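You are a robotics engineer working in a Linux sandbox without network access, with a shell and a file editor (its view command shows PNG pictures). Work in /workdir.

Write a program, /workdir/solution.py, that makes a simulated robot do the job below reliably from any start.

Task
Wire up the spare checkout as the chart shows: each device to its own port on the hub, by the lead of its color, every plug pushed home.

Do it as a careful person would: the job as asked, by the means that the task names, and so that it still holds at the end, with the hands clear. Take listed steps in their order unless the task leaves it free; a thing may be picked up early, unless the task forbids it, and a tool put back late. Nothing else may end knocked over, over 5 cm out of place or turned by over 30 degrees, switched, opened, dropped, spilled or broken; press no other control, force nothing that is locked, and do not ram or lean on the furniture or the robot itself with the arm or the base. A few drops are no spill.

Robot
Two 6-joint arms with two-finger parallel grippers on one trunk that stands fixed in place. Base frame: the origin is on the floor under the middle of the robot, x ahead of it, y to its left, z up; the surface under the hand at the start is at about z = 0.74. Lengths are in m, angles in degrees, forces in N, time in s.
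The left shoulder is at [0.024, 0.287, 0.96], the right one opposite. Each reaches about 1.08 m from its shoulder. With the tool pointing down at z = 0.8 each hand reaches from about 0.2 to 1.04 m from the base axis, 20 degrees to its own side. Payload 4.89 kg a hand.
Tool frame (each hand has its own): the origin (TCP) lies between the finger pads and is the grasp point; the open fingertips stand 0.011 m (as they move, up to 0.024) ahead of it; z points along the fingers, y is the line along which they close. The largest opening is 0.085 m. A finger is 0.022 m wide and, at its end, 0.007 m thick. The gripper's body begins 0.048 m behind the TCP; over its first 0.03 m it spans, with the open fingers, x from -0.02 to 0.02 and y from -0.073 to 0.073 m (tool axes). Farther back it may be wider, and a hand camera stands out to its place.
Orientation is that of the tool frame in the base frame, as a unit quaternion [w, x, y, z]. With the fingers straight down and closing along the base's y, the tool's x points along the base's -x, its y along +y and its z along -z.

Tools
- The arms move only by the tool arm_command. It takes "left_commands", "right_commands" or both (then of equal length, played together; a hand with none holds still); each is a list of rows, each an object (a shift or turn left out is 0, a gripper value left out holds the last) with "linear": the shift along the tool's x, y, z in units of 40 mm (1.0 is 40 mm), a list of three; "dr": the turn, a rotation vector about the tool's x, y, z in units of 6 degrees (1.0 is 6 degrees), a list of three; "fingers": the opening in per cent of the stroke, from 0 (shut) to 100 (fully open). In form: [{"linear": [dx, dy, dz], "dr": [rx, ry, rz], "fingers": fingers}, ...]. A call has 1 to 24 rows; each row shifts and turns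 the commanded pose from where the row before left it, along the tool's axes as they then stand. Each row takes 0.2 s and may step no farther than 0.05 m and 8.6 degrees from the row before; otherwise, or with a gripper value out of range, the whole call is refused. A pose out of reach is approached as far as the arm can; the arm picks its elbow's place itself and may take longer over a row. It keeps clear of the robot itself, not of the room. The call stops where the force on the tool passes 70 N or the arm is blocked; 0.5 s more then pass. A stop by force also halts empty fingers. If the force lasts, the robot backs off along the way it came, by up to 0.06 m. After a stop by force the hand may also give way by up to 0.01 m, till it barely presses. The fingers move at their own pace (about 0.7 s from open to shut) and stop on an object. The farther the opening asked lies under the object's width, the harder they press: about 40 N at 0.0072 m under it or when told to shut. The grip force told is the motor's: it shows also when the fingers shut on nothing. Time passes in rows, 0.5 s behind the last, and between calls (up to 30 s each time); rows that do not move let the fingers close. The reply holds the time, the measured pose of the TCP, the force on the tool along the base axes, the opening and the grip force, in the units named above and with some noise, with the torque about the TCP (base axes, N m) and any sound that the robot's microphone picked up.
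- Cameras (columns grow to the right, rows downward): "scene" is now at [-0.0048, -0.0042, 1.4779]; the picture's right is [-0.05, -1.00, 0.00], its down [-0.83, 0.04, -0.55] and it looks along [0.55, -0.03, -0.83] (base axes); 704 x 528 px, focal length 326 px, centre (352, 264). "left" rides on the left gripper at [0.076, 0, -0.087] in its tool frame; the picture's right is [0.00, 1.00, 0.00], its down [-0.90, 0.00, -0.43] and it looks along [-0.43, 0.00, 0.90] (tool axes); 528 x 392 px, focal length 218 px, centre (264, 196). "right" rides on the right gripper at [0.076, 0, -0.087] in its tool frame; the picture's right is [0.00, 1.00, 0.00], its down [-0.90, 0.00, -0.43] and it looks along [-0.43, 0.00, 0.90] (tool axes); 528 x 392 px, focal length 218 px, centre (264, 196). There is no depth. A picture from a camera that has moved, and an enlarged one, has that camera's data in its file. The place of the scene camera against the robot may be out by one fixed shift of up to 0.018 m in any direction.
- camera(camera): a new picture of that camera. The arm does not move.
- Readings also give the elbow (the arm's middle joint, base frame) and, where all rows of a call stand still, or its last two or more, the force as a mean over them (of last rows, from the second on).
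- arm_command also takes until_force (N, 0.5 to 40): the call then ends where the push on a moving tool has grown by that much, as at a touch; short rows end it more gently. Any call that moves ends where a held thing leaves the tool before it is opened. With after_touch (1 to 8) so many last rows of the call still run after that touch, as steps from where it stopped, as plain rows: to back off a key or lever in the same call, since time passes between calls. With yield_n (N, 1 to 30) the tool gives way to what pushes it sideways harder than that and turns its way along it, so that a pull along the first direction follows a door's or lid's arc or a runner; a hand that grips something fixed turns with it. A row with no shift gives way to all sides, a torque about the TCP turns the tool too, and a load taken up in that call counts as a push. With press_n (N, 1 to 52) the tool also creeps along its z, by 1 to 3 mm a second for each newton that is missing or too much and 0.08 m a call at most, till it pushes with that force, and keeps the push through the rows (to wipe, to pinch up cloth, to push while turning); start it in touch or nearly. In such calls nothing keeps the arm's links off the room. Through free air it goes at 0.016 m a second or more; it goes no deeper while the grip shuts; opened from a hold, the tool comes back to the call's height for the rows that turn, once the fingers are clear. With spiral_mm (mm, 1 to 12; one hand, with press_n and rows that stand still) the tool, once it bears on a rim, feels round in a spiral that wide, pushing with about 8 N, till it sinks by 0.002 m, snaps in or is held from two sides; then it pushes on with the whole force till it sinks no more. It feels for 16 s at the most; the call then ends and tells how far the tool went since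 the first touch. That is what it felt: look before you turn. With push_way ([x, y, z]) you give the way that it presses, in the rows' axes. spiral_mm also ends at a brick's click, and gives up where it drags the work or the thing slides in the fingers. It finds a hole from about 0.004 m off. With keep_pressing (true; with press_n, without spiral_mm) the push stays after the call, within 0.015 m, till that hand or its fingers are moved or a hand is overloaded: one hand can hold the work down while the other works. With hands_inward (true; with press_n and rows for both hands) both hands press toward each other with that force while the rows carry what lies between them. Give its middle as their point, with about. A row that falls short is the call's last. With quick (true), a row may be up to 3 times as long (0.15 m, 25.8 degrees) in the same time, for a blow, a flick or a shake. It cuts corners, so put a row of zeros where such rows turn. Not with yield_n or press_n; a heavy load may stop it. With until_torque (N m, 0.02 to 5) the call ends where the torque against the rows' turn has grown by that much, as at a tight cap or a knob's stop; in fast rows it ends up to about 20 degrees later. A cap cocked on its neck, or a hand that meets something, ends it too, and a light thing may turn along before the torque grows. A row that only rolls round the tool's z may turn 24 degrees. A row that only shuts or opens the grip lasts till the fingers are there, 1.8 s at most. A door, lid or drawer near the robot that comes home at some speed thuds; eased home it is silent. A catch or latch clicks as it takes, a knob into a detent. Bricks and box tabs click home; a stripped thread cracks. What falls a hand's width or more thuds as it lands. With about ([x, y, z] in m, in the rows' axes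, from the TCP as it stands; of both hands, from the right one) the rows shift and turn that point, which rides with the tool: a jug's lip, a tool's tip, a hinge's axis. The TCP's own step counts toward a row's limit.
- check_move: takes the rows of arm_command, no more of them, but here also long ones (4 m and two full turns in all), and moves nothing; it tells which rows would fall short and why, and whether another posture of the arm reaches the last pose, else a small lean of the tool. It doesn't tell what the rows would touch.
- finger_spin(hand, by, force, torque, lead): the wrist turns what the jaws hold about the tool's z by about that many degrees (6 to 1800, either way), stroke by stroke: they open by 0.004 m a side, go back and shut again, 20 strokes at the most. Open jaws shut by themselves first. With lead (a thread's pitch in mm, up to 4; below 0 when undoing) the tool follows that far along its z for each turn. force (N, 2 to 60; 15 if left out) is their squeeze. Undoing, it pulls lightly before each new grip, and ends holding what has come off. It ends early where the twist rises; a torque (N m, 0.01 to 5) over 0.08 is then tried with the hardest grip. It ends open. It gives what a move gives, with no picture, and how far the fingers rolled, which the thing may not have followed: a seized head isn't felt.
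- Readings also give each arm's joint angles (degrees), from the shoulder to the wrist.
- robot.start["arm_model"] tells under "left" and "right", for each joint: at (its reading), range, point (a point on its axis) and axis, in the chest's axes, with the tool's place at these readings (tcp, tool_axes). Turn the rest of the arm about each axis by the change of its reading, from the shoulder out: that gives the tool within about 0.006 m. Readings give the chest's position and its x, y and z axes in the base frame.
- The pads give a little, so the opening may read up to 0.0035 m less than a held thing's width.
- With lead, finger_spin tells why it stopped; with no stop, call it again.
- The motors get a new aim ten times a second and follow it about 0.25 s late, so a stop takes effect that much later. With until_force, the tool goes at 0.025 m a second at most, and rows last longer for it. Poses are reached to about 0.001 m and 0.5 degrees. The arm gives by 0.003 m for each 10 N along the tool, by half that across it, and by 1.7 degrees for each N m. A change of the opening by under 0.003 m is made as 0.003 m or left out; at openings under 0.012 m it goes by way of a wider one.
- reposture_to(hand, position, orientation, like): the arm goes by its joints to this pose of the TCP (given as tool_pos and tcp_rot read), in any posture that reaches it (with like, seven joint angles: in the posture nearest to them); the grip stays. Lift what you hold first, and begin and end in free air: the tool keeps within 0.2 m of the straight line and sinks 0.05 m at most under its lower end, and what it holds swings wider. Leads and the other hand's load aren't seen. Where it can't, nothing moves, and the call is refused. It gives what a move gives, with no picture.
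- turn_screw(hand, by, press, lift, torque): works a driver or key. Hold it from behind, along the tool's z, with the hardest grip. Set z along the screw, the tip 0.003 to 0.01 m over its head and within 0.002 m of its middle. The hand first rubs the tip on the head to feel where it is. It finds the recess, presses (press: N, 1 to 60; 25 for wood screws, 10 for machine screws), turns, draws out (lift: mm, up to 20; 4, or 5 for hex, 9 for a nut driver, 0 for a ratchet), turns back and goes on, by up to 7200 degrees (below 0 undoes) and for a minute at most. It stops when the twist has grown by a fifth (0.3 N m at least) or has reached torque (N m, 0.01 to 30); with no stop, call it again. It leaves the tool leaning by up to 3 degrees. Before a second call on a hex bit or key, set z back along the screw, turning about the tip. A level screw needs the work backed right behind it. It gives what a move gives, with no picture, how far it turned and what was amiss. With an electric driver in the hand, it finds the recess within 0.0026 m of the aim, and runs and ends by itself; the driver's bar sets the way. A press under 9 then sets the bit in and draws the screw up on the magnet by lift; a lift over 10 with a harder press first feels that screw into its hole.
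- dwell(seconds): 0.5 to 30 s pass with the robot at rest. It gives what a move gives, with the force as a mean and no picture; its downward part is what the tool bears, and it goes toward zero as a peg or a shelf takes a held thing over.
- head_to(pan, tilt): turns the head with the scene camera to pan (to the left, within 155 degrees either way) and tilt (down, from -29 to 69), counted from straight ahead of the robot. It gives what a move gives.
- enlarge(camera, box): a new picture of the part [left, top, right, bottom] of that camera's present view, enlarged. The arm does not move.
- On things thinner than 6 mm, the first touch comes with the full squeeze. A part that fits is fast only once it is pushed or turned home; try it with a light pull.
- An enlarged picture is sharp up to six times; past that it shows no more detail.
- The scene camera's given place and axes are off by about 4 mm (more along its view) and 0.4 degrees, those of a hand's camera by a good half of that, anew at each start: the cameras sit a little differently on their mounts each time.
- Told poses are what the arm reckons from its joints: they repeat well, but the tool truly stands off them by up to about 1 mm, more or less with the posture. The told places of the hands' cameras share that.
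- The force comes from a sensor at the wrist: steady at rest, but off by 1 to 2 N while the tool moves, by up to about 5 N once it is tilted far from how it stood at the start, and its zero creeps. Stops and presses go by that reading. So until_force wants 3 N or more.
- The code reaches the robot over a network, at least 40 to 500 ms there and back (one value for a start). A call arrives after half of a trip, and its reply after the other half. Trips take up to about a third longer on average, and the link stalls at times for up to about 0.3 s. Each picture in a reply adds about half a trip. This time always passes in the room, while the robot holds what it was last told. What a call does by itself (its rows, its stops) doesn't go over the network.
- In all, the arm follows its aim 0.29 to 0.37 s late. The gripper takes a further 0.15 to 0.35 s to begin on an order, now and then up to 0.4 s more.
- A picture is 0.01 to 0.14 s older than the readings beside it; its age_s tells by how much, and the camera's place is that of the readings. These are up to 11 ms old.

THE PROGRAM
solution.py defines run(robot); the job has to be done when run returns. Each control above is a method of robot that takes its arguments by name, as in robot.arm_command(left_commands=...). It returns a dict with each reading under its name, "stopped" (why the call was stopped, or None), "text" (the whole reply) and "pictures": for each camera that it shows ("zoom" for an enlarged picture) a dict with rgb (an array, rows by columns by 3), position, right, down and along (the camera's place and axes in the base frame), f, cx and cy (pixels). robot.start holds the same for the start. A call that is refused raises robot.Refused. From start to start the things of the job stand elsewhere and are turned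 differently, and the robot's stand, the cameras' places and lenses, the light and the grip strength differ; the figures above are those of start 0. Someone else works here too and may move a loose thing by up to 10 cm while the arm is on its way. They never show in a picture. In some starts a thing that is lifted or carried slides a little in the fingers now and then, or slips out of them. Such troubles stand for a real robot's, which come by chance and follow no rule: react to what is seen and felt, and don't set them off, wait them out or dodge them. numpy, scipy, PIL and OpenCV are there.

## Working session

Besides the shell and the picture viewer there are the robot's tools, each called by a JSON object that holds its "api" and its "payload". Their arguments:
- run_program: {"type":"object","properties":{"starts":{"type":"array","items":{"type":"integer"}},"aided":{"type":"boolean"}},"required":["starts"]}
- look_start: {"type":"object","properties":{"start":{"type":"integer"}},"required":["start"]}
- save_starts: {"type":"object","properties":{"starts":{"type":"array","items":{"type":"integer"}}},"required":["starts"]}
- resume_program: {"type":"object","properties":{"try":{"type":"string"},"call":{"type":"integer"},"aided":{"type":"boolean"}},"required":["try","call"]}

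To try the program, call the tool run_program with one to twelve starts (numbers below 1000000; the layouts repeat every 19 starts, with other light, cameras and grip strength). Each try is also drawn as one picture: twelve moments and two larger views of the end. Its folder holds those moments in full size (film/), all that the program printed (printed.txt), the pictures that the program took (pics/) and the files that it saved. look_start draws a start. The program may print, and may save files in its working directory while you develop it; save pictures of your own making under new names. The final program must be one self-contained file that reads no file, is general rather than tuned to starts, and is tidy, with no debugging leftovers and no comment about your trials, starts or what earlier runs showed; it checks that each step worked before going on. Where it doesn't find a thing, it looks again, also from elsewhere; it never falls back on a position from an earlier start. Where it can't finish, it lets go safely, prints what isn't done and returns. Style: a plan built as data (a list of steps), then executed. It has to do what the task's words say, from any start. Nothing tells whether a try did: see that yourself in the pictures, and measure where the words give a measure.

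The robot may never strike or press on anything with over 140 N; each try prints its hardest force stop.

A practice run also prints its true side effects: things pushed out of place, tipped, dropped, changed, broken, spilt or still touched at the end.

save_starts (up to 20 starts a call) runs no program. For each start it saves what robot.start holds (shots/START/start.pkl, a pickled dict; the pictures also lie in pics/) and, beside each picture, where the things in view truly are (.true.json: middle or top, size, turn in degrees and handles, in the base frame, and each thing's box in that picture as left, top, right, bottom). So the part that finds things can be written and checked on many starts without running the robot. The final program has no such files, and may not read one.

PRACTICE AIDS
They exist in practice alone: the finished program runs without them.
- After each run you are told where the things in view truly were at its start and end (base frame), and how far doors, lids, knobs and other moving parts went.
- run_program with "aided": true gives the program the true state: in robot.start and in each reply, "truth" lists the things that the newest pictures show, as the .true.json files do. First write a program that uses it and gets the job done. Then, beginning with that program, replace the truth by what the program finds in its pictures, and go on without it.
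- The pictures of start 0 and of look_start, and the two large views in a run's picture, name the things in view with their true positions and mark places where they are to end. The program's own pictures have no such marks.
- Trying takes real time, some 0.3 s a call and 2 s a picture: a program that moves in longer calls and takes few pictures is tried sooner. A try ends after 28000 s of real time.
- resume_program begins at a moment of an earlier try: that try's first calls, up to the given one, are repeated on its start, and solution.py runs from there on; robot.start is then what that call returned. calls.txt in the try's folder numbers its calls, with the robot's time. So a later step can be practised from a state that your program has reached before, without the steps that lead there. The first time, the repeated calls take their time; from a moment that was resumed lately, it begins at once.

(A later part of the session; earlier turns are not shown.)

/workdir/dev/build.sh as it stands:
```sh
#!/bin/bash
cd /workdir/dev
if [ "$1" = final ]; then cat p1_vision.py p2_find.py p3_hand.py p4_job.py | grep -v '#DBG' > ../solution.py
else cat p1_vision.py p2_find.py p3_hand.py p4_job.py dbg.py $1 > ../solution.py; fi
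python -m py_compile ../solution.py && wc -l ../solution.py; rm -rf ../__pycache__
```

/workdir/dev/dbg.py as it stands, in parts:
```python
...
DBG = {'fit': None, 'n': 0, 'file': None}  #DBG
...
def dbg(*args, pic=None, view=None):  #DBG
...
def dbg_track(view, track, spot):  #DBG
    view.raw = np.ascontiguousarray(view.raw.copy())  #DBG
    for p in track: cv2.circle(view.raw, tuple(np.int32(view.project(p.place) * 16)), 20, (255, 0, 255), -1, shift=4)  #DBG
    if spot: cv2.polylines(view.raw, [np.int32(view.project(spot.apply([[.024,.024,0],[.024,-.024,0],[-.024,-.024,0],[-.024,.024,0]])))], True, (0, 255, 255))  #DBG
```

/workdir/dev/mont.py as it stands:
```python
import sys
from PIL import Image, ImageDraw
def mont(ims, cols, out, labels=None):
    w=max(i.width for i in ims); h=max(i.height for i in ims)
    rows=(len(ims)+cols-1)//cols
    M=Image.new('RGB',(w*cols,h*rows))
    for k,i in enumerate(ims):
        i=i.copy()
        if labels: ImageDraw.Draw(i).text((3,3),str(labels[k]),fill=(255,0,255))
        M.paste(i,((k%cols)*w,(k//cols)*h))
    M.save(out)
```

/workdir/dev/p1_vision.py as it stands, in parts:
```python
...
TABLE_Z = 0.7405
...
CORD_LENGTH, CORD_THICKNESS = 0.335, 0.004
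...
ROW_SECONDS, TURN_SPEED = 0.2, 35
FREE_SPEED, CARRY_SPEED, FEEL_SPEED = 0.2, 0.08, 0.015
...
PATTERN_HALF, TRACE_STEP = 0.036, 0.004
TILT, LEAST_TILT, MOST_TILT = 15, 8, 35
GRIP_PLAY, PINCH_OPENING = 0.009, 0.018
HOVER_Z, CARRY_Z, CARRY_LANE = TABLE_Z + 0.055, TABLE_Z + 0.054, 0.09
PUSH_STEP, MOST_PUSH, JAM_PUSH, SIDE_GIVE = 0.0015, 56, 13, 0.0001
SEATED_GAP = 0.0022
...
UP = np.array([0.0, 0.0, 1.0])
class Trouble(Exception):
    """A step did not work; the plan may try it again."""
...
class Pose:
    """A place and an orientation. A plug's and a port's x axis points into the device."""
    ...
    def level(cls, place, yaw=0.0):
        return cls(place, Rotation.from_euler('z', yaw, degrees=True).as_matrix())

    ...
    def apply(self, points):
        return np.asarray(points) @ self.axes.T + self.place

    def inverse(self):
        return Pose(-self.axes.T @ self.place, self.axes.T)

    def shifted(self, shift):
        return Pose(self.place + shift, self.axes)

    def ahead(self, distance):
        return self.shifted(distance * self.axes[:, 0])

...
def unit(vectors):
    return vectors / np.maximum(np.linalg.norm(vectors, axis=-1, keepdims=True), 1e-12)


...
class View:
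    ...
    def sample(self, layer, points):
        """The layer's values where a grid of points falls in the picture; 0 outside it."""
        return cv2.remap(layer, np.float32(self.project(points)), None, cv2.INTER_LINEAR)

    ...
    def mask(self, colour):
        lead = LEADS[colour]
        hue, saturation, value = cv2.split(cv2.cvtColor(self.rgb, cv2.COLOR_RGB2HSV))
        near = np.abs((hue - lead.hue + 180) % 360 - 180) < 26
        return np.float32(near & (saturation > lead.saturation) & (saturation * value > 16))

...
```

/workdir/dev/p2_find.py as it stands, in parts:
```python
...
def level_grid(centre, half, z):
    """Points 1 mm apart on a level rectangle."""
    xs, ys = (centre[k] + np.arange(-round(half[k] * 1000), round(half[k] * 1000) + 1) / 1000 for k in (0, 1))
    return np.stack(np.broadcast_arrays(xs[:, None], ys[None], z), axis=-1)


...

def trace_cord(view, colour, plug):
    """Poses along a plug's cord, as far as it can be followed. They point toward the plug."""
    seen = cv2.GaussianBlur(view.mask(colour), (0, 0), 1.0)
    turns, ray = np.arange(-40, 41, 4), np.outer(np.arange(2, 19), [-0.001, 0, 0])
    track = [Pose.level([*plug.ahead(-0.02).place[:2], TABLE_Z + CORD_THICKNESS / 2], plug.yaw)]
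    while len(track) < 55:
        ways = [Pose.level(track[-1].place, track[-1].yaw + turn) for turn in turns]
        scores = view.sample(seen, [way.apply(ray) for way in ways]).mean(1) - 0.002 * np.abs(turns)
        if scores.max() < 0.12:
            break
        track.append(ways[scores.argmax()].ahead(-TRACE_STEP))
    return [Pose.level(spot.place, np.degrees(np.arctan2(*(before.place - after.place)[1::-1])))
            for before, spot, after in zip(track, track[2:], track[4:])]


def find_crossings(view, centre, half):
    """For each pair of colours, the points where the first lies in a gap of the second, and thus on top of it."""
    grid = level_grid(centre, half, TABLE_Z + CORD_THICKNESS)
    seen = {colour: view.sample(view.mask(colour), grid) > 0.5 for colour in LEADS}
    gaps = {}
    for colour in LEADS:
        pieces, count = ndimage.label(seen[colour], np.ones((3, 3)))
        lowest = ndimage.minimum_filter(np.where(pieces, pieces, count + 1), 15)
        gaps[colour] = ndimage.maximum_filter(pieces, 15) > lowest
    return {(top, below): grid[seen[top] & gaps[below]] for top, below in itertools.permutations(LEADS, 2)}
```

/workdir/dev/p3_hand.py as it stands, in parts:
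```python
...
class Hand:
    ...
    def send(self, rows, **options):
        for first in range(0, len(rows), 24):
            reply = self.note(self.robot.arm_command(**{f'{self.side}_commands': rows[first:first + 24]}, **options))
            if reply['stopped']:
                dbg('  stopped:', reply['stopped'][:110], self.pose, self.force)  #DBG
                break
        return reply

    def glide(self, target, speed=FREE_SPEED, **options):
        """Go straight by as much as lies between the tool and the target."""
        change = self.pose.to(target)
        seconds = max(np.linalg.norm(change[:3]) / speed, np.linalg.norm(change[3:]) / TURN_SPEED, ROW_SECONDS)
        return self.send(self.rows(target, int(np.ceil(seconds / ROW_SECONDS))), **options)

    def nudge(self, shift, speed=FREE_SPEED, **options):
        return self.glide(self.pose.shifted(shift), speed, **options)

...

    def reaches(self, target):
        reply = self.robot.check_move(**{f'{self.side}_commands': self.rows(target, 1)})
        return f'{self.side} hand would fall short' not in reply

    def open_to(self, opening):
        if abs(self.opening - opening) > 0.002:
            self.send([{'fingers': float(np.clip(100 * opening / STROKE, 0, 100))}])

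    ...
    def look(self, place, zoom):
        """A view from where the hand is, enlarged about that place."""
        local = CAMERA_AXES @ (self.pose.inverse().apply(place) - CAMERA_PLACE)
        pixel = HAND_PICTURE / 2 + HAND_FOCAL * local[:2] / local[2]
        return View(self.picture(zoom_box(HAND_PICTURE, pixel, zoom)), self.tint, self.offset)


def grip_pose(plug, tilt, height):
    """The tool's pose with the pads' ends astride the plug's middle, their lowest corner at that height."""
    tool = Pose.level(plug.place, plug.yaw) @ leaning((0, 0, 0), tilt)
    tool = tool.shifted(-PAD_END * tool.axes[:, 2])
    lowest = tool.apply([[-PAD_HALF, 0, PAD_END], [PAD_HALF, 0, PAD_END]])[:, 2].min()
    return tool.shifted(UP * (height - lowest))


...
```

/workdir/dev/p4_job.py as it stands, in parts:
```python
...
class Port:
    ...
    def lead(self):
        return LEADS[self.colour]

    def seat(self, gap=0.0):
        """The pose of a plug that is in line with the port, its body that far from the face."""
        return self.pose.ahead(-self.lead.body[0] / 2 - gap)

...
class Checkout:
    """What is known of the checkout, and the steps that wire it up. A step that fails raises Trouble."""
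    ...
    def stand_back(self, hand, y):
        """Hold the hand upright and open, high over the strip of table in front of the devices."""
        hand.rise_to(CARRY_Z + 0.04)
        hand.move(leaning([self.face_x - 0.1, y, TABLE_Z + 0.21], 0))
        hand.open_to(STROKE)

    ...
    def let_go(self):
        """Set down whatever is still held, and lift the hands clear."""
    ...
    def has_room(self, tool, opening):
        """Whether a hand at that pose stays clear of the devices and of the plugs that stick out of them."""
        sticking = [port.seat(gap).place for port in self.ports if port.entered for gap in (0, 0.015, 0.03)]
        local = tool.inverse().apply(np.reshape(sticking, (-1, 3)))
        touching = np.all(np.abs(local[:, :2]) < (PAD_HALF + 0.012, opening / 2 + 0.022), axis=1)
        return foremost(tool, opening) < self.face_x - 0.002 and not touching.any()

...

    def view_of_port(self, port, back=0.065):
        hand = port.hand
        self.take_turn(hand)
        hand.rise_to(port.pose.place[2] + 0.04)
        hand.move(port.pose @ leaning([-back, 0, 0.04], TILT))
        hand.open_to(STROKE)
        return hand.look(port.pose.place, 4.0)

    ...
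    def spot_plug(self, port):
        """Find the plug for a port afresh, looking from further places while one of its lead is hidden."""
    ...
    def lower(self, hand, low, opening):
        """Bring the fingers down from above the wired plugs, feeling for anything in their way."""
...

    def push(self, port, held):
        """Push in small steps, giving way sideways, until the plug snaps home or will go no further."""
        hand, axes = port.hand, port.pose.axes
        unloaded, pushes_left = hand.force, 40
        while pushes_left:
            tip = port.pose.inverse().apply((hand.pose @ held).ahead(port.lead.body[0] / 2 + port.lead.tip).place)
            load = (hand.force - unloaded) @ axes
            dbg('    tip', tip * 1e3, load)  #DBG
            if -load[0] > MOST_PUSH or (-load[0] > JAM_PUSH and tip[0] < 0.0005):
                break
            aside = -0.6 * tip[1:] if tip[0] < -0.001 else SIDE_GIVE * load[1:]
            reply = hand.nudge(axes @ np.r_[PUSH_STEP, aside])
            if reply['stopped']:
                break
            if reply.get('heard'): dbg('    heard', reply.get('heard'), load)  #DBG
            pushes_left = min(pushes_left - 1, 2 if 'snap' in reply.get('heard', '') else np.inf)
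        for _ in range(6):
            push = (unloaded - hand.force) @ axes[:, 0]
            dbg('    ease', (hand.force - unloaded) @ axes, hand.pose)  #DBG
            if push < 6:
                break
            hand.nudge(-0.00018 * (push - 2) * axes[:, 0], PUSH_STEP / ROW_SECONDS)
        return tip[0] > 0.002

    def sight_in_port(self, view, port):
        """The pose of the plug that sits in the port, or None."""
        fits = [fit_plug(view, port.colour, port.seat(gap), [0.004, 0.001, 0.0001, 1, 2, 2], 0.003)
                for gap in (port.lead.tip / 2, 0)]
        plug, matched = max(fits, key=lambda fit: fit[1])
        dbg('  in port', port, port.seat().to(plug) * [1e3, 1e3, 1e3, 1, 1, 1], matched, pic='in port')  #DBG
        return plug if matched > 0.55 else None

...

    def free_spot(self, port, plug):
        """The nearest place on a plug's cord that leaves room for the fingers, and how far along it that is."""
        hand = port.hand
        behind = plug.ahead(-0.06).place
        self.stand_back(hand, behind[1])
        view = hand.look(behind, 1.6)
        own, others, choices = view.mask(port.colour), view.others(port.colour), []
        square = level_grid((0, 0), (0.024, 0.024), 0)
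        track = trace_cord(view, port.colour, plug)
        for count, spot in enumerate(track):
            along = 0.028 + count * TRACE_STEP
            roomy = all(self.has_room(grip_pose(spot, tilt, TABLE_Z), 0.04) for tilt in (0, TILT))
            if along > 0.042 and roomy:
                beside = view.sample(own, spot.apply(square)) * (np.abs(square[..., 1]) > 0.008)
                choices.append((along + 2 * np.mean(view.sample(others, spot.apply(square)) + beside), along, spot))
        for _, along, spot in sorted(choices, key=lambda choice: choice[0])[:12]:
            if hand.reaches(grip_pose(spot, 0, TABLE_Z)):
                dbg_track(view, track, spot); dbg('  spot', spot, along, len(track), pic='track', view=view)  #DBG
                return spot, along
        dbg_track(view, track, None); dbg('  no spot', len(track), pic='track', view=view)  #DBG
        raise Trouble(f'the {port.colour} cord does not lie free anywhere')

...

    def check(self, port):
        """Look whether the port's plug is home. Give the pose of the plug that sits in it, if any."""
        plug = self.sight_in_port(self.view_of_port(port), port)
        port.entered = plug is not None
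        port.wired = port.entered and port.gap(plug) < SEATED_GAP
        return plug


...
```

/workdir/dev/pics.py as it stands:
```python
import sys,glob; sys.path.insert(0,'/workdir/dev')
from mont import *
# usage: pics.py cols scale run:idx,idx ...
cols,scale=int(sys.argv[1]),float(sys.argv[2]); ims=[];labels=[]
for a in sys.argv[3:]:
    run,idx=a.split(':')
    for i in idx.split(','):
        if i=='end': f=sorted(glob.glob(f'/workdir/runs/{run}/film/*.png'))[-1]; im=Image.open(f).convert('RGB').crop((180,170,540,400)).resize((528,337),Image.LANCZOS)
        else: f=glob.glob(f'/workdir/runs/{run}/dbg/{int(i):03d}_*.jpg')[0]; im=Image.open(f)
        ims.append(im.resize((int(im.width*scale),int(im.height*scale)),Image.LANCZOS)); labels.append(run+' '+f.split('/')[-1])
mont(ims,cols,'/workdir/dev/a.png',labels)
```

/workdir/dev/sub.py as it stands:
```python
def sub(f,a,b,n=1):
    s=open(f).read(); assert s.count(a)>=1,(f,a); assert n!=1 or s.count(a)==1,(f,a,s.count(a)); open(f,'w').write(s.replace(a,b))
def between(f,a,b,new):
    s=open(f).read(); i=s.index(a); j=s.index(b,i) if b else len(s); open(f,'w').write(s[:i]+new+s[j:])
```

```bash
cd /workdir/dev; python - <<'E'
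from sub import *
f='p2_find.py'
between(f,"def trace_cord","def find_crossings",'''def trace_cord(view, colour, plug):
    """Poses along a plug's cord, also where it runs under others. They point toward the plug."""
    seen = cv2.GaussianBlur(view.mask(colour) + 0.3 * view.others(colour), (0, 0), 1.0)
    turns, ray = np.arange(-40, 41, 4), np.outer(np.arange(2, 21), [-0.001, 0, 0])
    track = [Pose.level([*plug.ahead(-0.02).place[:2], TABLE_Z + CORD_THICKNESS / 2], plug.yaw)]
    while len(track) < 55:
        ways = [Pose.level(track[-1].place, track[-1].yaw + turn) for turn in turns]
        scores = view.sample(seen, [way.apply(ray) for way in ways]).mean(1) - 0.002 * np.abs(turns)
        if scores.max() < 0.1:
            break
        track.append(ways[scores.argmax()].ahead(-TRACE_STEP))
    return [Pose.level(spot.place, np.degrees(np.arctan2(*(before.place - after.place)[1::-1])))
            for before, spot, after in zip(track, track[2:], track[4:])]


def free_spots(view, colour, plug):
    """Places where a plug's cord can be pinched, with their distances along it; the near and free ones first."""
    own, others, spots = view.mask(colour), view.others(colour), []
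    square = level_grid((0, 0), (0.024, 0.024), 0)
    aside = np.abs(square[..., 1]) > 0.008
    weights = 2 + 20 * np.all(np.abs(square) < 0.013, axis=-1)
    track = trace_cord(view, colour, plug)
    for count, spot in enumerate(track):
        along = 0.028 + count * TRACE_STEP
        cord, foreign = (view.sample(layer, spot.apply(square)) for layer in (own, others))
        if along > 0.042 and (cord * ~aside).max(1).mean() > 0.7:
            spots.append((along + np.mean(weights * (foreign + cord * aside)), spot, along))
    DBG['track'] = track  #DBG
    return [(spot, along) for _, spot, along in sorted(spots, key=lambda spot: spot[0])]


''')
f='p4_job.py'
between(f,"    def free_spot(self","    def check(self",'''    def pinch_cord(self, port, plug):
        """Take a plug's cord where it lies free. Give that place, and how far along the cord it is."""
        hand, behind = port.hand, plug.ahead(-0.07).place
        self.stand_back(hand, behind[1])
        view = hand.look(behind, 1.3)
        for spot, along in free_spots(view, port.colour, plug):
            poses = [grip_pose(spot, tilt, TABLE_Z) for tilt in (0, TILT)]
            if all(self.has_room(pose, 0.04) for pose in poses) and hand.reaches(poses[0]):
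                break
        else:
            dbg_track(view, DBG['track'], None); dbg('  no spot', pic='track', view=view)  #DBG
            raise Trouble(f'the {port.colour} cord does not lie free anywhere')
        dbg_track(view, DBG['track'], spot); dbg('  spot', spot, along, pic='track', view=view)  #DBG
        self.lower(hand, poses[0], PINCH_OPENING)
        hand.nudge(UP * 0.0007)
        hand.open_to(0)
        self.holding = port
        dbg('  pinch', hand.opening, hand.force)  #DBG
        if not 0.0005 < hand.opening < CORD_THICKNESS + 0.001:
            raise Trouble(f'the fingers do not shut on the {port.colour} cord alone')
        return spot, along

    def draw_out(self, port):
        """Pull a cramped plug by its cord till it lies where the cord lay free."""
        if port.entered:
            return
        hand, plug, partner = port.hand, self.spot_plug(port), self.partner(port)
        spot, along = self.pinch_cord(port, plug)
        hand.nudge(UP * 0.015, CARRY_SPEED)
        ways = [unit((spot.place - plug.place) * [1, 1, 0]), -spot.axes[:, 0]]
        for pull, way in itertools.product(np.arange(along, 0, -0.015), ways):
            end = hand.pose.shifted(pull * way)
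            taut = partner.entered and np.linalg.norm(end.place - partner.seat().place) > CORD_LENGTH + 0.01 - along
            if not taut and self.has_room(end, PINCH_OPENING) and hand.reaches(end):
                dbg('  pull', pull, way)  #DBG
                hand.glide(end, FEEL_SPEED, until_force=5)
                break
        self.let_go()

''')
sub(f,"""        plug = self.sight_in_port(self.view_of_port(port), port)
""","""        sightings = (self.sight_in_port(self.view_of_port(port, back), port) for back in (0.065, 0.045, 0.09))
        plug = next((plug for plug in sightings if plug is not None), None)
""")
sub(f,"def view_of_port(self, port, back=0.065):","def view_of_port(self, port, back):")
E
cat > x_offset.py <<'E'


OFFSETS = [(1.5,0),(0,1.5),(0,-1.5),(2.5,0),(0,2.5),(0,-2.5),(-2,-2),(-3.5,0)]
_connect = Checkout.connect
def connect(self, port):
    true = port.pose
    if not hasattr(port, 'tried'):
        port.tried = True
        off = OFFSETS.pop(0)
        dbg('OFFSET', port, off)
        port.pose = true.shifted(np.r_[0, off] / 1e3)
    try: _connect(self, port)
    finally: port.pose = true
Checkout.connect = connect
E
./build.sh x_offset.py
```

```text
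1172 ../solution.py
```

{"api": "run_program", "payload": {"starts": [38,40]}}

```text
start 38: the program ran to its end; ended at 755 s after 650 calls; force stops 0; side effects: none; picture: runs/014_start38/film.png
truly, at the start (base frame, m): green lead middle [0.366, 0.208, 0.744]; green plug middle [0.475, 0.164, 0.746], turned -86.0 degrees; green plug middle [0.472, 0.265, 0.746], turned -83.0 degrees; blue lead middle [0.369, 0.111, 0.743]; blue plug middle [0.443, 0.017, 0.746], turned -116.0 degrees; blue plug middle [0.488, 0.111, 0.746], turned -115.0 degrees; yellow lead middle [0.354, -0.096, 0.743]; yellow plug middle [0.456, -0.031, 0.747], turned -83.0 degrees; yellow plug middle [0.468, -0.134, 0.747], turned -83.0 degrees; red lead middle [0.37, -0.219, 0.743]; red plug middle [0.489, -0.218, 0.746], turned -115.0 degrees; red plug middle [0.445, -0.312, 0.746], turned -115.0 degrees; wiring chart middle [0.8, -0.088, 0.873], turned -84.0 degrees; globe middle [0.548, 0.505, 0.788], turned 90.0 degrees; gumball refill jar middle [0.828, 0.41, 0.815], turned -102.0 degrees; machine lid middle [0.398, 0.48, 0.755], turned 90.0 degrees
truly, at the end (base frame, m): green lead middle [0.437, 0.157, 0.758]; green plug middle [0.532, 0.049, 0.772], turned -90.0 degrees; green plug middle [0.532, 0.265, 0.772], turned -89.0 degrees; blue lead middle [0.429, 0.077, 0.755]; blue plug middle [0.532, 0.003, 0.772], turned -90.0 degrees; blue plug middle [0.532, 0.146, 0.772], turned -90.0 degrees; yellow lead middle [0.429, -0.116, 0.755]; yellow plug middle [0.534, -0.043, 0.772], turned -90.0 degrees; yellow plug middle [0.534, -0.188, 0.772], turned -90.0 degrees; red lead middle [0.437, -0.195, 0.758]; red plug middle [0.532, -0.089,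 0.772], turned -90.0 degrees; red plug middle [0.532, -0.303, 0.772], turned -90.0 degrees; machine lid middle [0.398, 0.48, 0.755], turned 90.0 degrees; globe middle [0.548, 0.505, 0.788], turned 90.0 degrees; lock knob middle [0.463, 0.61, 0.75], turned 90.0 degrees; sealing ring middle [0.343, 0.615, 0.746], turned 90.0 degrees
connect: the plug does not enter the red port of the hub
connect: the plug does not enter the red port of the device
connect: the plug is not home in the green port of the device
connect: the plug does not enter the green port of the hub
connect: the plug does not enter the blue port of the device
connect: the plug does not enter the blue port of the hub
Done: all eight plugs are home.

start 40: the program ran to its end; ended at 711 s after 607 calls; force stops 0; side effects: none; picture: runs/014_start40/film.png
truly, at the start (base frame, m): green lead middle [0.426, 0.19, 0.743]; green plug middle [0.501, 0.097, 0.746], turned -115.0 degrees; green plug middle [0.545, 0.192, 0.746], turned -115.0 degrees; blue lead middle [0.484, 0.037, 0.743]; blue plug middle [0.581, -0.019, 0.746], turned -100.0 degrees; blue plug middle [0.6, 0.083, 0.746], turned -100.0 degrees; yellow lead middle [0.443, -0.167, 0.743]; yellow plug middle [0.562, -0.146, 0.747], turned -106.0 degrees; yellow plug middle [0.534, -0.246, 0.747], turned -106.0 degrees; red lead middle [0.43, -0.456, 0.743]; red plug middle [0.496, -0.357, 0.746], turned -60.0 degrees; red plug middle [0.549, -0.447, 0.746], turned -60.0 degrees; globe middle [0.648, 0.405, 0.788], turned 90.0 degrees; wiring chart middle [0.91, -0.044, 0.873], turned -90.0 degrees; machine lid middle [0.498, 0.38, 0.755], turned 90.0 degrees; gumball refill jar middle [0.928, 0.31, 0.815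], turned -102.0 degrees
truly, at the end (base frame, m): green lead middle [0.537, 0.057, 0.757]; green plug middle [0.632, -0.051, 0.772], turned -90.0 degrees; green plug middle [0.632, 0.165, 0.772], turned -90.0 degrees; blue lead middle [0.529, -0.037, 0.755]; blue plug middle [0.632, -0.097, 0.772], turned -90.0 degrees; blue plug middle [0.632, 0.046, 0.772], turned -90.0 degrees; yellow lead middle [0.529, -0.216, 0.755]; yellow plug middle [0.634, -0.143, 0.772], turned -90.0 degrees; yellow plug middle [0.634, -0.288, 0.772], turned -90.0 degrees; red lead middle [0.537, -0.296, 0.758]; red plug middle [0.632, -0.189, 0.772], turned -90.0 degrees; red plug middle [0.632, -0.403, 0.772], turned -90.0 degrees; machine lid middle [0.498, 0.38, 0.755], turned 90.0 degrees; sealing ring middle [0.443, 0.515, 0.746], turned 90.0 degrees; globe middle [0.648, 0.405, 0.788], turned 90.0 degrees; lock knob middle [0.563, 0.51, 0.75], turned 90.0 degrees
connect: the plug does not enter the red port of the hub
connect: the plug is not home in the blue port of the device
connect: the plug does not enter the blue port of the hub
connect: the plug does not enter the green port of the device
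connect: the plug does not enter the green port of the hub
Done: all eight plugs are home.
```

```bash
cd /workdir; python - <<'E'
import re
for s in (38,40):
    L=open(f'runs/014_start{s}/dbg.txt').read().split('STEP ')
    for b in L:
        if 'OFFSET' in b:
            ls=b.split('\n'); tips=[l for l in ls if l.startswith('    tip')]
            print(s,[l for l in ls if 'OFFSET' in l][0][11:], '|', tips[-1][8:] if tips else '', 'snap' if 'snap' in b else '', [l[l.index('['):] for l in ls if 'in port' in l], 'TROUBLE' in b)
    k=[i for i,b in enumerate(L) if 'not home' in b][0]
    print('\n'.join(l[:110] for l in (L[k]+L[k+1]).split('\n')[8:] if l))
E
```

```text
38 red port of the hub (1.5 0) | [-1.19 -0.02 -0.90] [-15.01 -1.11 0.60]  [] True
38 yellow port of the device (0 1.5) | [11.41 0.14 -0.97] [-15.50 -0.96 0.10] snap ['[-1.94 0.53 -0.07 -0.08 1.74 0.38] 0.7698 <24>'] False
38 yellow port of the hub (0 -1.5) | [11.01 -0.28 1.70] [-13.50 0.18 1.80] snap ['[1.47 0.02 0.10 0.73 -2.48 0.45] 0.8227 <29>'] False
38 red port of the device (2.5 0) | [-0.42 -0.33 0.20] [-17.80 0.40 3.50]  [] True
38 green port of the device (0 2.5) | [7.67 0.27 -2.03] [-12.00 0.25 -0.90] snap ['[-3.13 0.43 -0.03 0.18 3.31 -0.10] 0.5586 <43>'] True
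38 green port of the hub (0 -2.5) | [-0.57 -0.17 -0.30] [-14.69 1.08 2.80]  [] True
38 blue port of the device (-2 -2) | [-1.67 0.17 -0.68] [-17.08 2.80 1.90]  [] True
38 blue port of the hub (-3.5 0) | [-1.60 0.19 -0.29] [-16.30 0.29 0.60]  [] True
  in hand [-0.22 -0.01 0.08 0.06 -0.08 -0.05] 0.9733 <42>
    tip [-4.93 -0.38 0.66] [0.00 0.00 0.00]
    tip [-3.83 -0.29 -0.44] [-0.10 0.30 -0.30]
    tip [-1.83 0.81 0.46] [0.30 0.30 -0.50]
    tip [-0.91 -0.10 -0.85] [-2.40 0.01 -1.20]
    tip [0.11 -0.20 -1.97] [-4.00 0.52 -4.60]
    tip [0.61 -0.10 -2.07] [-5.40 0.82 -2.70]
    tip [1.07 -0.00 -2.23] [-8.90 0.74 -1.10]
    tip [2.13 -0.26 -2.39] [-9.60 0.24 -1.90]
    tip [2.79 -0.11 -2.24] [-13.00 0.15 -1.10]
    tip [3.16 -0.06 -2.30] [-14.60 0.36 -0.90]
    heard snap [-14.60 0.36 -0.90]
    tip [7.47 0.27 -2.13] [-10.40 0.24 0.20]
    tip [7.67 0.27 -2.03] [-12.00 0.25 -0.90]
    ease [-15.60 0.26 -0.60] [528.2 265.5 793.6 | 179.5 15.3 -179.9]
    ease [-10.00 0.44 0.40] [528.2 265.5 793.5 | 179.5 15.5 -179.9]
    ease [-5.90 0.22 -2.50] [528.2 265.5 793.5 | 179.5 15.6 -179.9]
  in port the green port of the device [-3.13 0.43 -0.03 0.18 3.31 -0.10] 0.5586 <43>
TROUBLE the plug is not home in the green port of the device
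connect the green port of the device 3
  in port the green port of the device [0.11 0.38 0.04 0.15 0.00 0.12] 0.9904 <44>
40 yellow port of the hub (1.5 0) | [11.66 -1.02 -0.01] [-14.70 1.02 2.00] snap ['[0.12 -1.47 -0.00 -0.13 -0.26 -0.04] 0.9437 <15>'] False
40 yellow port of the device (0 1.5) | [11.28 0.33 -1.22] [-17.40 -0.29 0.20] snap ['[-1.65 0.21 -0.07 -0.18 2.08 0.77] 0.7826 <20>'] False
40 red port of the device (0 -1.5) | [8.28 0.03 1.58] [-19.60 1.62 0.80] snap ['[1.57 -0.01 0.08 0.43 -1.35 0.50] 0.8278 <25>'] False
40 red port of the hub (2.5 0) | [-1.10 0.32 -0.16] [-15.00 -0.67 3.50]  [] True
40 blue port of the device (0 2.5) | [7.27 -0.39 -1.61] [-8.60 0.10 0.10] snap ['[-2.41 -0.02 -0.07 0.07 2.33 -0.14] 0.7037 <39>'] True
40 blue port of the hub (0 -2.5) | [-1.24 -0.43 -0.33] [-14.30 1.50 0.70]  [] True
40 green port of the device (-2 -2) | [-0.86 0.75 0.43] [-13.50 2.30 3.40]  [] True
40 green port of the hub (-3.5 0) | [-1.14 -0.30 -0.06] [-15.10 0.91 3.20]  [] True
  in hand [-0.07 -0.06 0.18 0.30 -0.05 -0.08] 0.9855 <38>
    tip [-4.95 -0.19 -0.10] [0.00 0.00 0.00]
    tip [-2.92 0.21 0.25] [-0.00 -0.20 0.00]
    tip [-2.02 -0.39 0.15] [0.10 -0.20 -0.10]
    tip [-0.47 0.51 -1.78] [-2.20 -0.10 -4.00]
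    tip [0.67 -0.19 -1.61] [-4.00 0.20 -3.10]
    tip [1.13 -0.14 -1.68] [-6.20 -1.10 -3.00]
    tip [2.13 0.11 -1.78] [-7.50 -0.50 -2.40]
    tip [3.33 -0.09 -1.68] [-10.80 0.50 0.20]
    tip [3.73 -0.14 -1.68] [-12.10 0.70 0.80]
    heard snap [-12.10 0.70 0.80]
    tip [6.37 -0.39 -1.91] [-9.20 0.60 -0.00]
    tip [7.27 -0.39 -1.61] [-8.60 0.10 0.10]
    ease [-13.40 -0.90 0.90] [627.2 45.5 792.7 | -179.9 15.4 -179.9]
    ease [-7.40 -0.60 -0.30] [627.1 45.5 792.6 | -179.9 15.6 -179.9]
    ease [-4.30 -1.60 -0.80] [627.0 45.5 792.5 | -179.7 15.7 -179.8]
  in port the blue port of the device [-2.41 -0.02 -0.07 0.07 2.33 -0.14] 0.7037 <39>
TROUBLE the plug is not home in the blue port of the device
connect the blue port of the device 3
  in port the blue port of the device [0.15 -0.19 0.04 0.02 -0.81 0.08] 0.9899 <40>
```

```bash
cd /workdir/dev; python - <<'E'
from sub import *
f='p4_job.py'
between(f,"    def push(self","    def sight_in_port",'''    def push(self, port, held):
        """Push in small steps, giving way sideways, until the plug snaps home or will go no further."""
        hand, axes = port.hand, port.pose.axes
        unloaded, steps_left, searched = hand.force, 40, False
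        while steps_left:
            tip = port.pose.inverse().apply((hand.pose @ held).ahead(port.lead.body[0] / 2 + port.lead.tip).place)
            load = (hand.force - unloaded) @ axes
            dbg('    tip', tip * 1e3, load)  #DBG
            on_rim = -load[0] > JAM_PUSH and tip[0] < 0.0005
            if -load[0] > MOST_PUSH or (on_rim and searched):
                break
            if on_rim:
                reply, searched = hand.feel_for_hole(axes[:, 0]), True
                dbg('  spiral', reply['stopped'], reply['text'][:400].replace('\\n', ' '))  #DBG
            else:
                aside = -0.6 * tip[1:] if tip[0] < -0.002 else SIDE_GIVE * load[1:]
                reply = hand.nudge(axes @ np.r_[PUSH_STEP, aside])
                if reply['stopped']:
                    break
            if reply.get('heard'): dbg('    heard', reply.get('heard'), load)  #DBG
            steps_left = min(steps_left - 1, 2 if 'snap' in reply.get('heard', '') else np.inf)
        for _ in range(6):
            push = (unloaded - hand.force) @ axes[:, 0]
            dbg('    ease', (hand.force - unloaded) @ axes, hand.pose)  #DBG
            if push < 6:
                break
            hand.nudge(-ARM_GIVE * (push - 2) * axes[:, 0], PUSH_STEP / ROW_SECONDS)
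        return tip[0] > 0.002

''')
sub('p1_vision.py',"PUSH_STEP, MOST_PUSH, JAM_PUSH, SIDE_GIVE = 0.0015, 56, 13, 0.0001","PUSH_STEP, MOST_PUSH, JAM_PUSH = 0.0015, 56, 13\nSIDE_GIVE, ARM_GIVE = 0.0001, 0.00018")
sub('p3_hand.py',"    def reaches(self",'''    def feel_for_hole(self, way):
        return self.send([{'linear': [0, 0, 0]}], press_n=10, spiral_mm=4, push_way=(way @ self.pose.axes).tolist())

    def reaches(self''')
E
sed -i 's/^OFFSETS = .*/OFFSETS = [(2,0),(-2,0),(0,-2.5),(2.5,0),(0,3.5),(0,-2.5),(-2,-2),(-3.5,0)]/' x_offset.py; ./build.sh x_offset.py
```

```text
1181 ../solution.py
```

{"api": "run_program", "payload": {"starts": [39]}}

```text
start 39: the program ran to its end; ended at 650 s after 468 calls; force stops 0; side effects: none; picture: runs/015_start39/film.png
truly, at the start (base frame, m): green lead middle [0.319, 0.15, 0.742]; green plug middle [0.406, 0.065, 0.746], turned -108.0 degrees; green plug middle [0.436, 0.169, 0.747], turned -110.0 degrees; blue lead middle [0.445, 0.191, 0.743]; blue plug middle [0.525, 0.102, 0.746], turned -112.0 degrees; blue plug middle [0.564, 0.199, 0.746], turned -112.0 degrees; yellow lead middle [0.371, -0.088, 0.743]; yellow plug middle [0.489, -0.059, 0.747], turned -102.0 degrees; yellow plug middle [0.467, -0.161, 0.747], turned -102.0 degrees; red lead middle [0.434, -0.376, 0.743]; red plug middle [0.509, -0.283, 0.746], turned -65.0 degrees; red plug middle [0.553, -0.377, 0.746], turned -65.0 degrees; wiring chart middle [0.848, -0.121, 0.873], turned -97.0 degrees; globe middle [0.598, 0.505, 0.788], turned 90.0 degrees; machine lid middle [0.448, 0.48, 0.755], turned 90.0 degrees
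truly, at the end (base frame, m): green lead middle [0.508, 0.117, 0.762]; green plug middle [0.582, 0.048, 0.772], turned -87.0 degrees; green plug middle [0.581, 0.264, 0.772], turned -85.0 degrees; blue lead middle [0.48, 0.084, 0.752]; blue plug middle [0.582, 0.003, 0.772], turned -90.0 degrees; blue plug middle [0.582, 0.146, 0.771], turned -90.0 degrees; yellow lead middle [0.479, -0.115, 0.755]; yellow plug middle [0.584, -0.043, 0.772], turned -90.0 degrees; yellow plug middle [0.584, -0.188, 0.772], turned -90.0 degrees; red lead middle [0.487, -0.195, 0.758]; red plug middle [0.582, -0.088, 0.772], turned -91.0 degrees; red plug middle [0.583, -0.303, 0.772], turned -90.0 degrees; machine lid middle [0.448, 0.48, 0.755], turned 90.0 degrees; globe middle [0.598, 0.505, 0.788], turned 90.0 degrees; sealing ring middle [0.393, 0.615, 0.746], turned 90.0 degrees; lock knob middle [0.513, 0.61, 0.75], turned 90.0 degrees
connect: the plug is not home in the green port of the device
connect: the plug is not home in the blue port of the hub
Done: all eight plugs are home.
```

```bash
cd /workdir; python - <<'E'
import re
for s in (39,):
    L=open(f'runs/015_start{s}/dbg.txt').read().split('STEP ')
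    for b in L:
        if 'OFFSET' in b:
            ls=b.split('\n'); tips=[l for l in ls if l.startswith('    tip')]
            print(s,[l for l in ls if 'OFFSET' in l][0][11:], '|', tips[-1][8:] if tips else '', 'spiral' if 'spiral' in b else '', 'snap' if 'snap' in b else '', [l[l.index('['):] for l in ls if 'in port' in l], 'TROUBLE' in b)
    k=[i for i,b in enumerate(L) if 'spiral' in b][0]
    print('\n'.join(l[:500] for l in (L[k]).split('\n')[10:] if l))
E
grep -E 'crossings|order|in port' runs/015_start39/dbg.txt | tail -27 | grep -v 'in port the [ry]' | cut -c1-120; ls runs/015_start39/film
```

```text
39 yellow port of the hub (2 0) | [11.87 -2.43 0.02] [-15.00 -0.78 1.40] spiral snap ['[0.49 -2.23 0.01 0.34 0.25 0.44] 0.9496 <15>'] False
39 yellow port of the device (-2 0) | [10.95 2.36 0.68] [-19.80 1.33 1.70] spiral snap ['[-0.79 2.02 -0.02 0.07 -0.70 1.14] 0.8929 <20>'] False
39 red port of the device (0 -2.5) | [8.45 0.09 1.77] [-18.49 -1.58 0.90]  snap ['[3.17 -0.23 0.08 -0.07 -3.16 0.15] 0.634 <25>'] False
39 red port of the hub (2.5 0) | [7.79 -2.68 1.00] [-17.69 -2.02 1.10] spiral snap ['[0.56 -2.35 0.04 -0.18 0.67 -0.49] 0.9536 <30>'] False
39 green port of the device (0 3.5) | [7.92 -0.26 -2.55] [-9.29 -1.06 -0.30] spiral snap ['[-3.30 -0.36 -0.04 0.21 3.90 -0.53] 0.5541 <35>'] True
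39 green port of the hub (0 -2.5) | [7.26 0.22 2.41] [-20.20 0.10 1.00] spiral snap ['[2.01 -0.36 0.07 1.05 -3.94 0.82] 0.5973 <41>'] False
39 blue port of the device (-2 -2) | [7.48 1.88 2.01] [-21.80 0.25 3.40] spiral snap ['[1.59 2.05 0.12 -0.33 -3.72 0.49] 0.702 <46>'] False
39 blue port of the hub (-3.5 0) | [7.47 3.31 0.71] [-19.11 1.23 1.70] spiral snap ['[-0.12 -1.30 0.01 -0.33 -1.36 0.76] 0.1946 <51>'] True
    tip [-2.88 -0.16 -0.01] [0.20 0.30 -0.00]
    tip [-1.78 -0.25 0.19] [-0.10 0.20 0.10]
    tip [-1.06 0.61 -0.13] [-3.50 0.08 0.70]
    tip [-1.04 0.51 -0.26] [-8.20 0.46 2.20]
    tip [-1.04 0.56 -0.16] [-11.30 0.54 2.60]
    tip [-1.09 0.56 -0.13] [-14.99 -1.98 3.40]
  stopped: stopped in row 1 (right hand): it sank and bears again, or is held from two sides; the commanded pose is now t [570.8 -42.4 792.2 | 180.0 14.3 180.0] [-2.20 0.50 0.20]
  spiral stopped in row 1 (right hand): it sank and bears again, or is held from two sides; the commanded pose is now the measured one time_s: 103.7 left_tool_pos: [0.4209, 0.3799, 1.071] left_tcp_rot: [-0.001, 0.001, 1.0, 0.001] left_ft_force: [-0.4, -0.1, 0.2] left_mean force: [-0.15, -0.19, 0.14] left_torque: [0.02, -0.07, 0.0] left_opening: 0.0852 left_gripper_force: 0.1 left_joint angles: [-15.2, -20.9, 0.0, 117.3, 96.4, 90.1, -15.4] left_elbow: [-0.085, 0.373, 1.3571] right_tool_pos: [0.57
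    tip [6.41 -1.87 0.00] [-2.10 0.79 0.30]
    tip [6.37 -1.86 0.04] [-6.50 0.56 1.50]
    tip [6.39 -1.81 0.01] [-10.19 -2.46 2.10]
    tip [6.45 -1.86 -0.06] [-12.30 0.63 2.30]
    tip [7.86 -1.96 0.12] [-15.39 -1.58 3.10]
    tip [7.87 -1.90 0.22] [-18.39 -2.00 3.70]
    heard snap [-18.39 -2.00 3.70]
    tip [10.97 -2.33 -0.28] [-12.61 1.53 0.60]
    tip [11.87 -2.43 0.02] [-15.00 -0.78 1.40]
    ease [-17.70 -0.90 1.90] [576.5 -43.0 792.6 | -179.8 13.6 -179.9]
    ease [-11.41 1.64 0.60] [576.5 -43.1 792.5 | -179.9 13.7 -179.9]
    ease [-5.91 1.77 -0.90] [576.4 -43.1 792.4 | -180.0 13.9 -179.9]
  in port the yellow port of the hub [0.49 -2.23 0.01 0.34 0.25 0.44] 0.9496 <15>
crossings ({('green', 'blue'): 74} {})
  order the yellow port of the hub 0.003481
  order the yellow port of the device 0
  order the red port of the device 0.04405
  order the red port of the hub 3.423e-05
  order the green port of the device 1.857e-05
  order the green port of the hub 5.412e-11
  order the blue port of the device 0.09336
  order the blue port of the hub 0.07018
  in port the green port of the device [-3.30 -0.36 -0.04 0.21 3.90 -0.53] 0.5541 <35>
  in port the green port of the device [0.61 -0.36 0.04 0.29 -0.36 0.27] 0.9712 <36>
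  in port the green port of the hub [2.01 -0.36 0.07 1.05 -3.94 0.82] 0.5973 <41>
  in port the blue port of the device [1.59 2.05 0.12 -0.33 -3.72 0.49] 0.702 <46>
  in port the blue port of the hub [-0.12 -1.30 0.01 -0.33 -1.36 0.76] 0.1946 <51>
  in port the blue port of the hub [-0.23 -0.46 0.04 -0.86 -1.09 0.69] 0.972 <52>
  in port the green port of the device [-0.42 -1.95 0.04 0.77 -0.01 5.18] 0.9623 <53>
  in port the blue port of the device [-0.48 -0.04 0.04 -0.18 -1.32 -0.00] 0.972 <54>
  in port the green port of the hub [-1.08 -1.01 0.00 0.53 -0.78 3.78] 0.9524 <55>
  in port the blue port of the hub [-0.01 -0.15 0.04 -0.60 -1.14 0.70] 0.972 <56>
00_0s.png
01_33s.png
02_55s.png
03_85s.png
04_109s.png
05_155s.png
06_194s.png
07_272s.png
08_341s.png
09_482s.png
10_564s.png
11_650s.png
```

View /workdir/runs/015_start39/film.png

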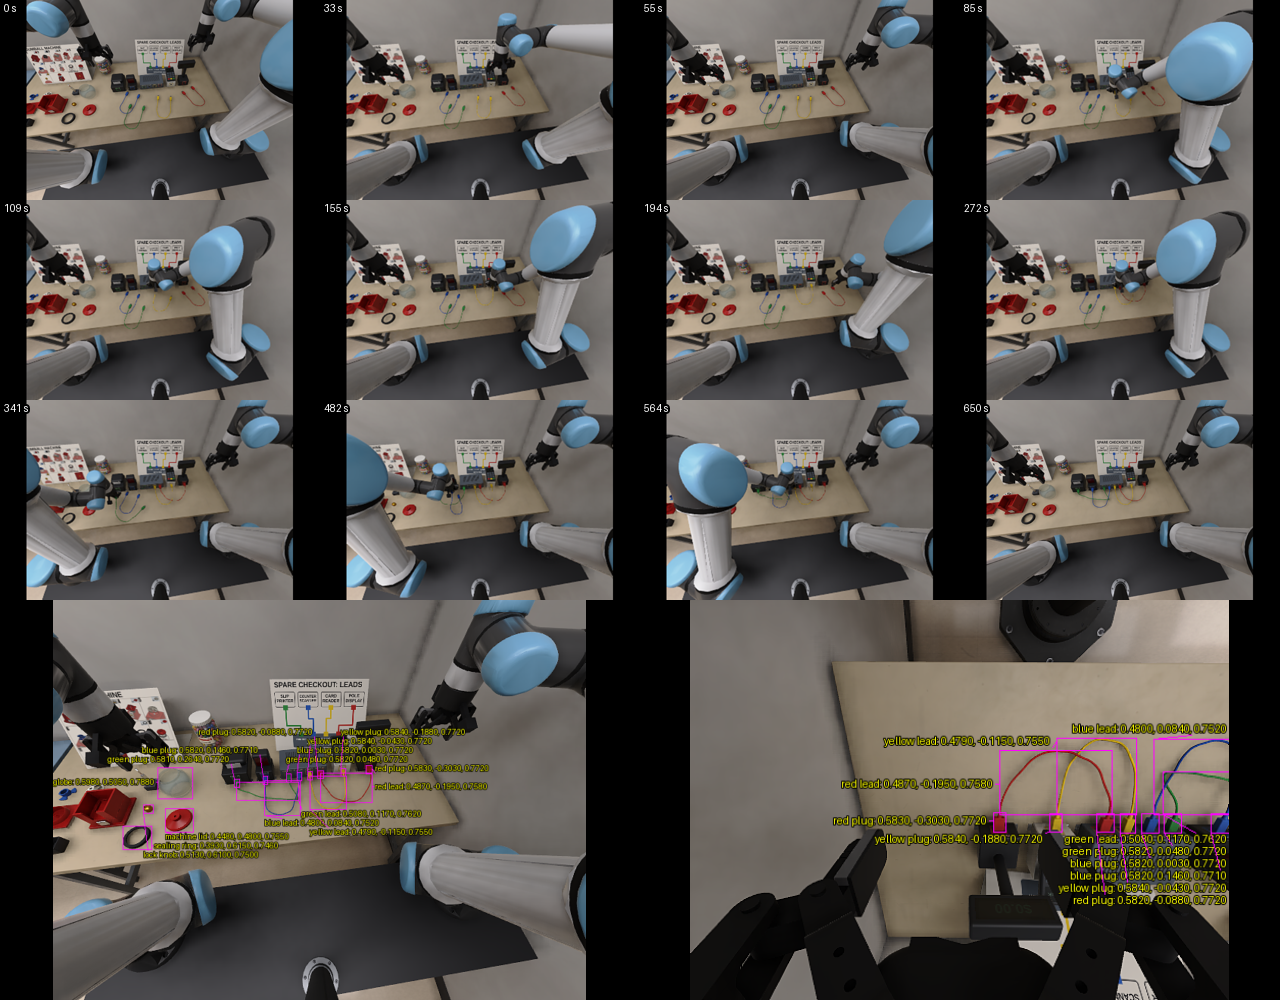

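```bash
cd /workdir; grep -E 'loose blue|examine blue' runs/015_start39/dbg.txt; ls runs/015_start39/dbg | sed -n '83,112p' | grep jpg | tr '\n' ' '; python dev/pics.py 3 0.9 015_start39:37,42,47,53,55,end; tail -3 runs/015_start39/calls.txt
```

```text
  loose blue (([520.7 109.6 746.5 | 0.0 0.0 -22.5] 0.9753) ([560.7 207.6 746.5 | 0.0 0.0 -22.5] 0.9505))
  loose blue (([564.7 198.6 746.5 | 0.0 0.0 -22.5] 0.9754) ([526.7 101.6 746.5 | 0.0 0.0 -22.5] 0.9581))
examine blue [563.8 198.9 746.0 | 0.4 1.1 -22.1] 1 0 <43>
  loose blue (([524.7 99.9 746.5 | 0.0 0.0 15.0] 0.9704))
examine blue [522.4 99.3 746.1 | 0.3 0.3 17.4] 1 0 <48>
042_overview.jpg 043_examine.jpg 044_in_hand.jpg 045_in_hand.jpg 046_in_port.jpg 047_overview.jpg 048_examine.jpg 049_in_hand.jpg 050_in_hand.jpg 051_in_port.jpg 052_in_port.jpg 053_in_port.jpg 054_in_port.jpg 055_in_port.jpg 056_in_port.jpg 466 646.4 s arm_command
467 647.9 s arm_command
468 649.4 s arm_command
```

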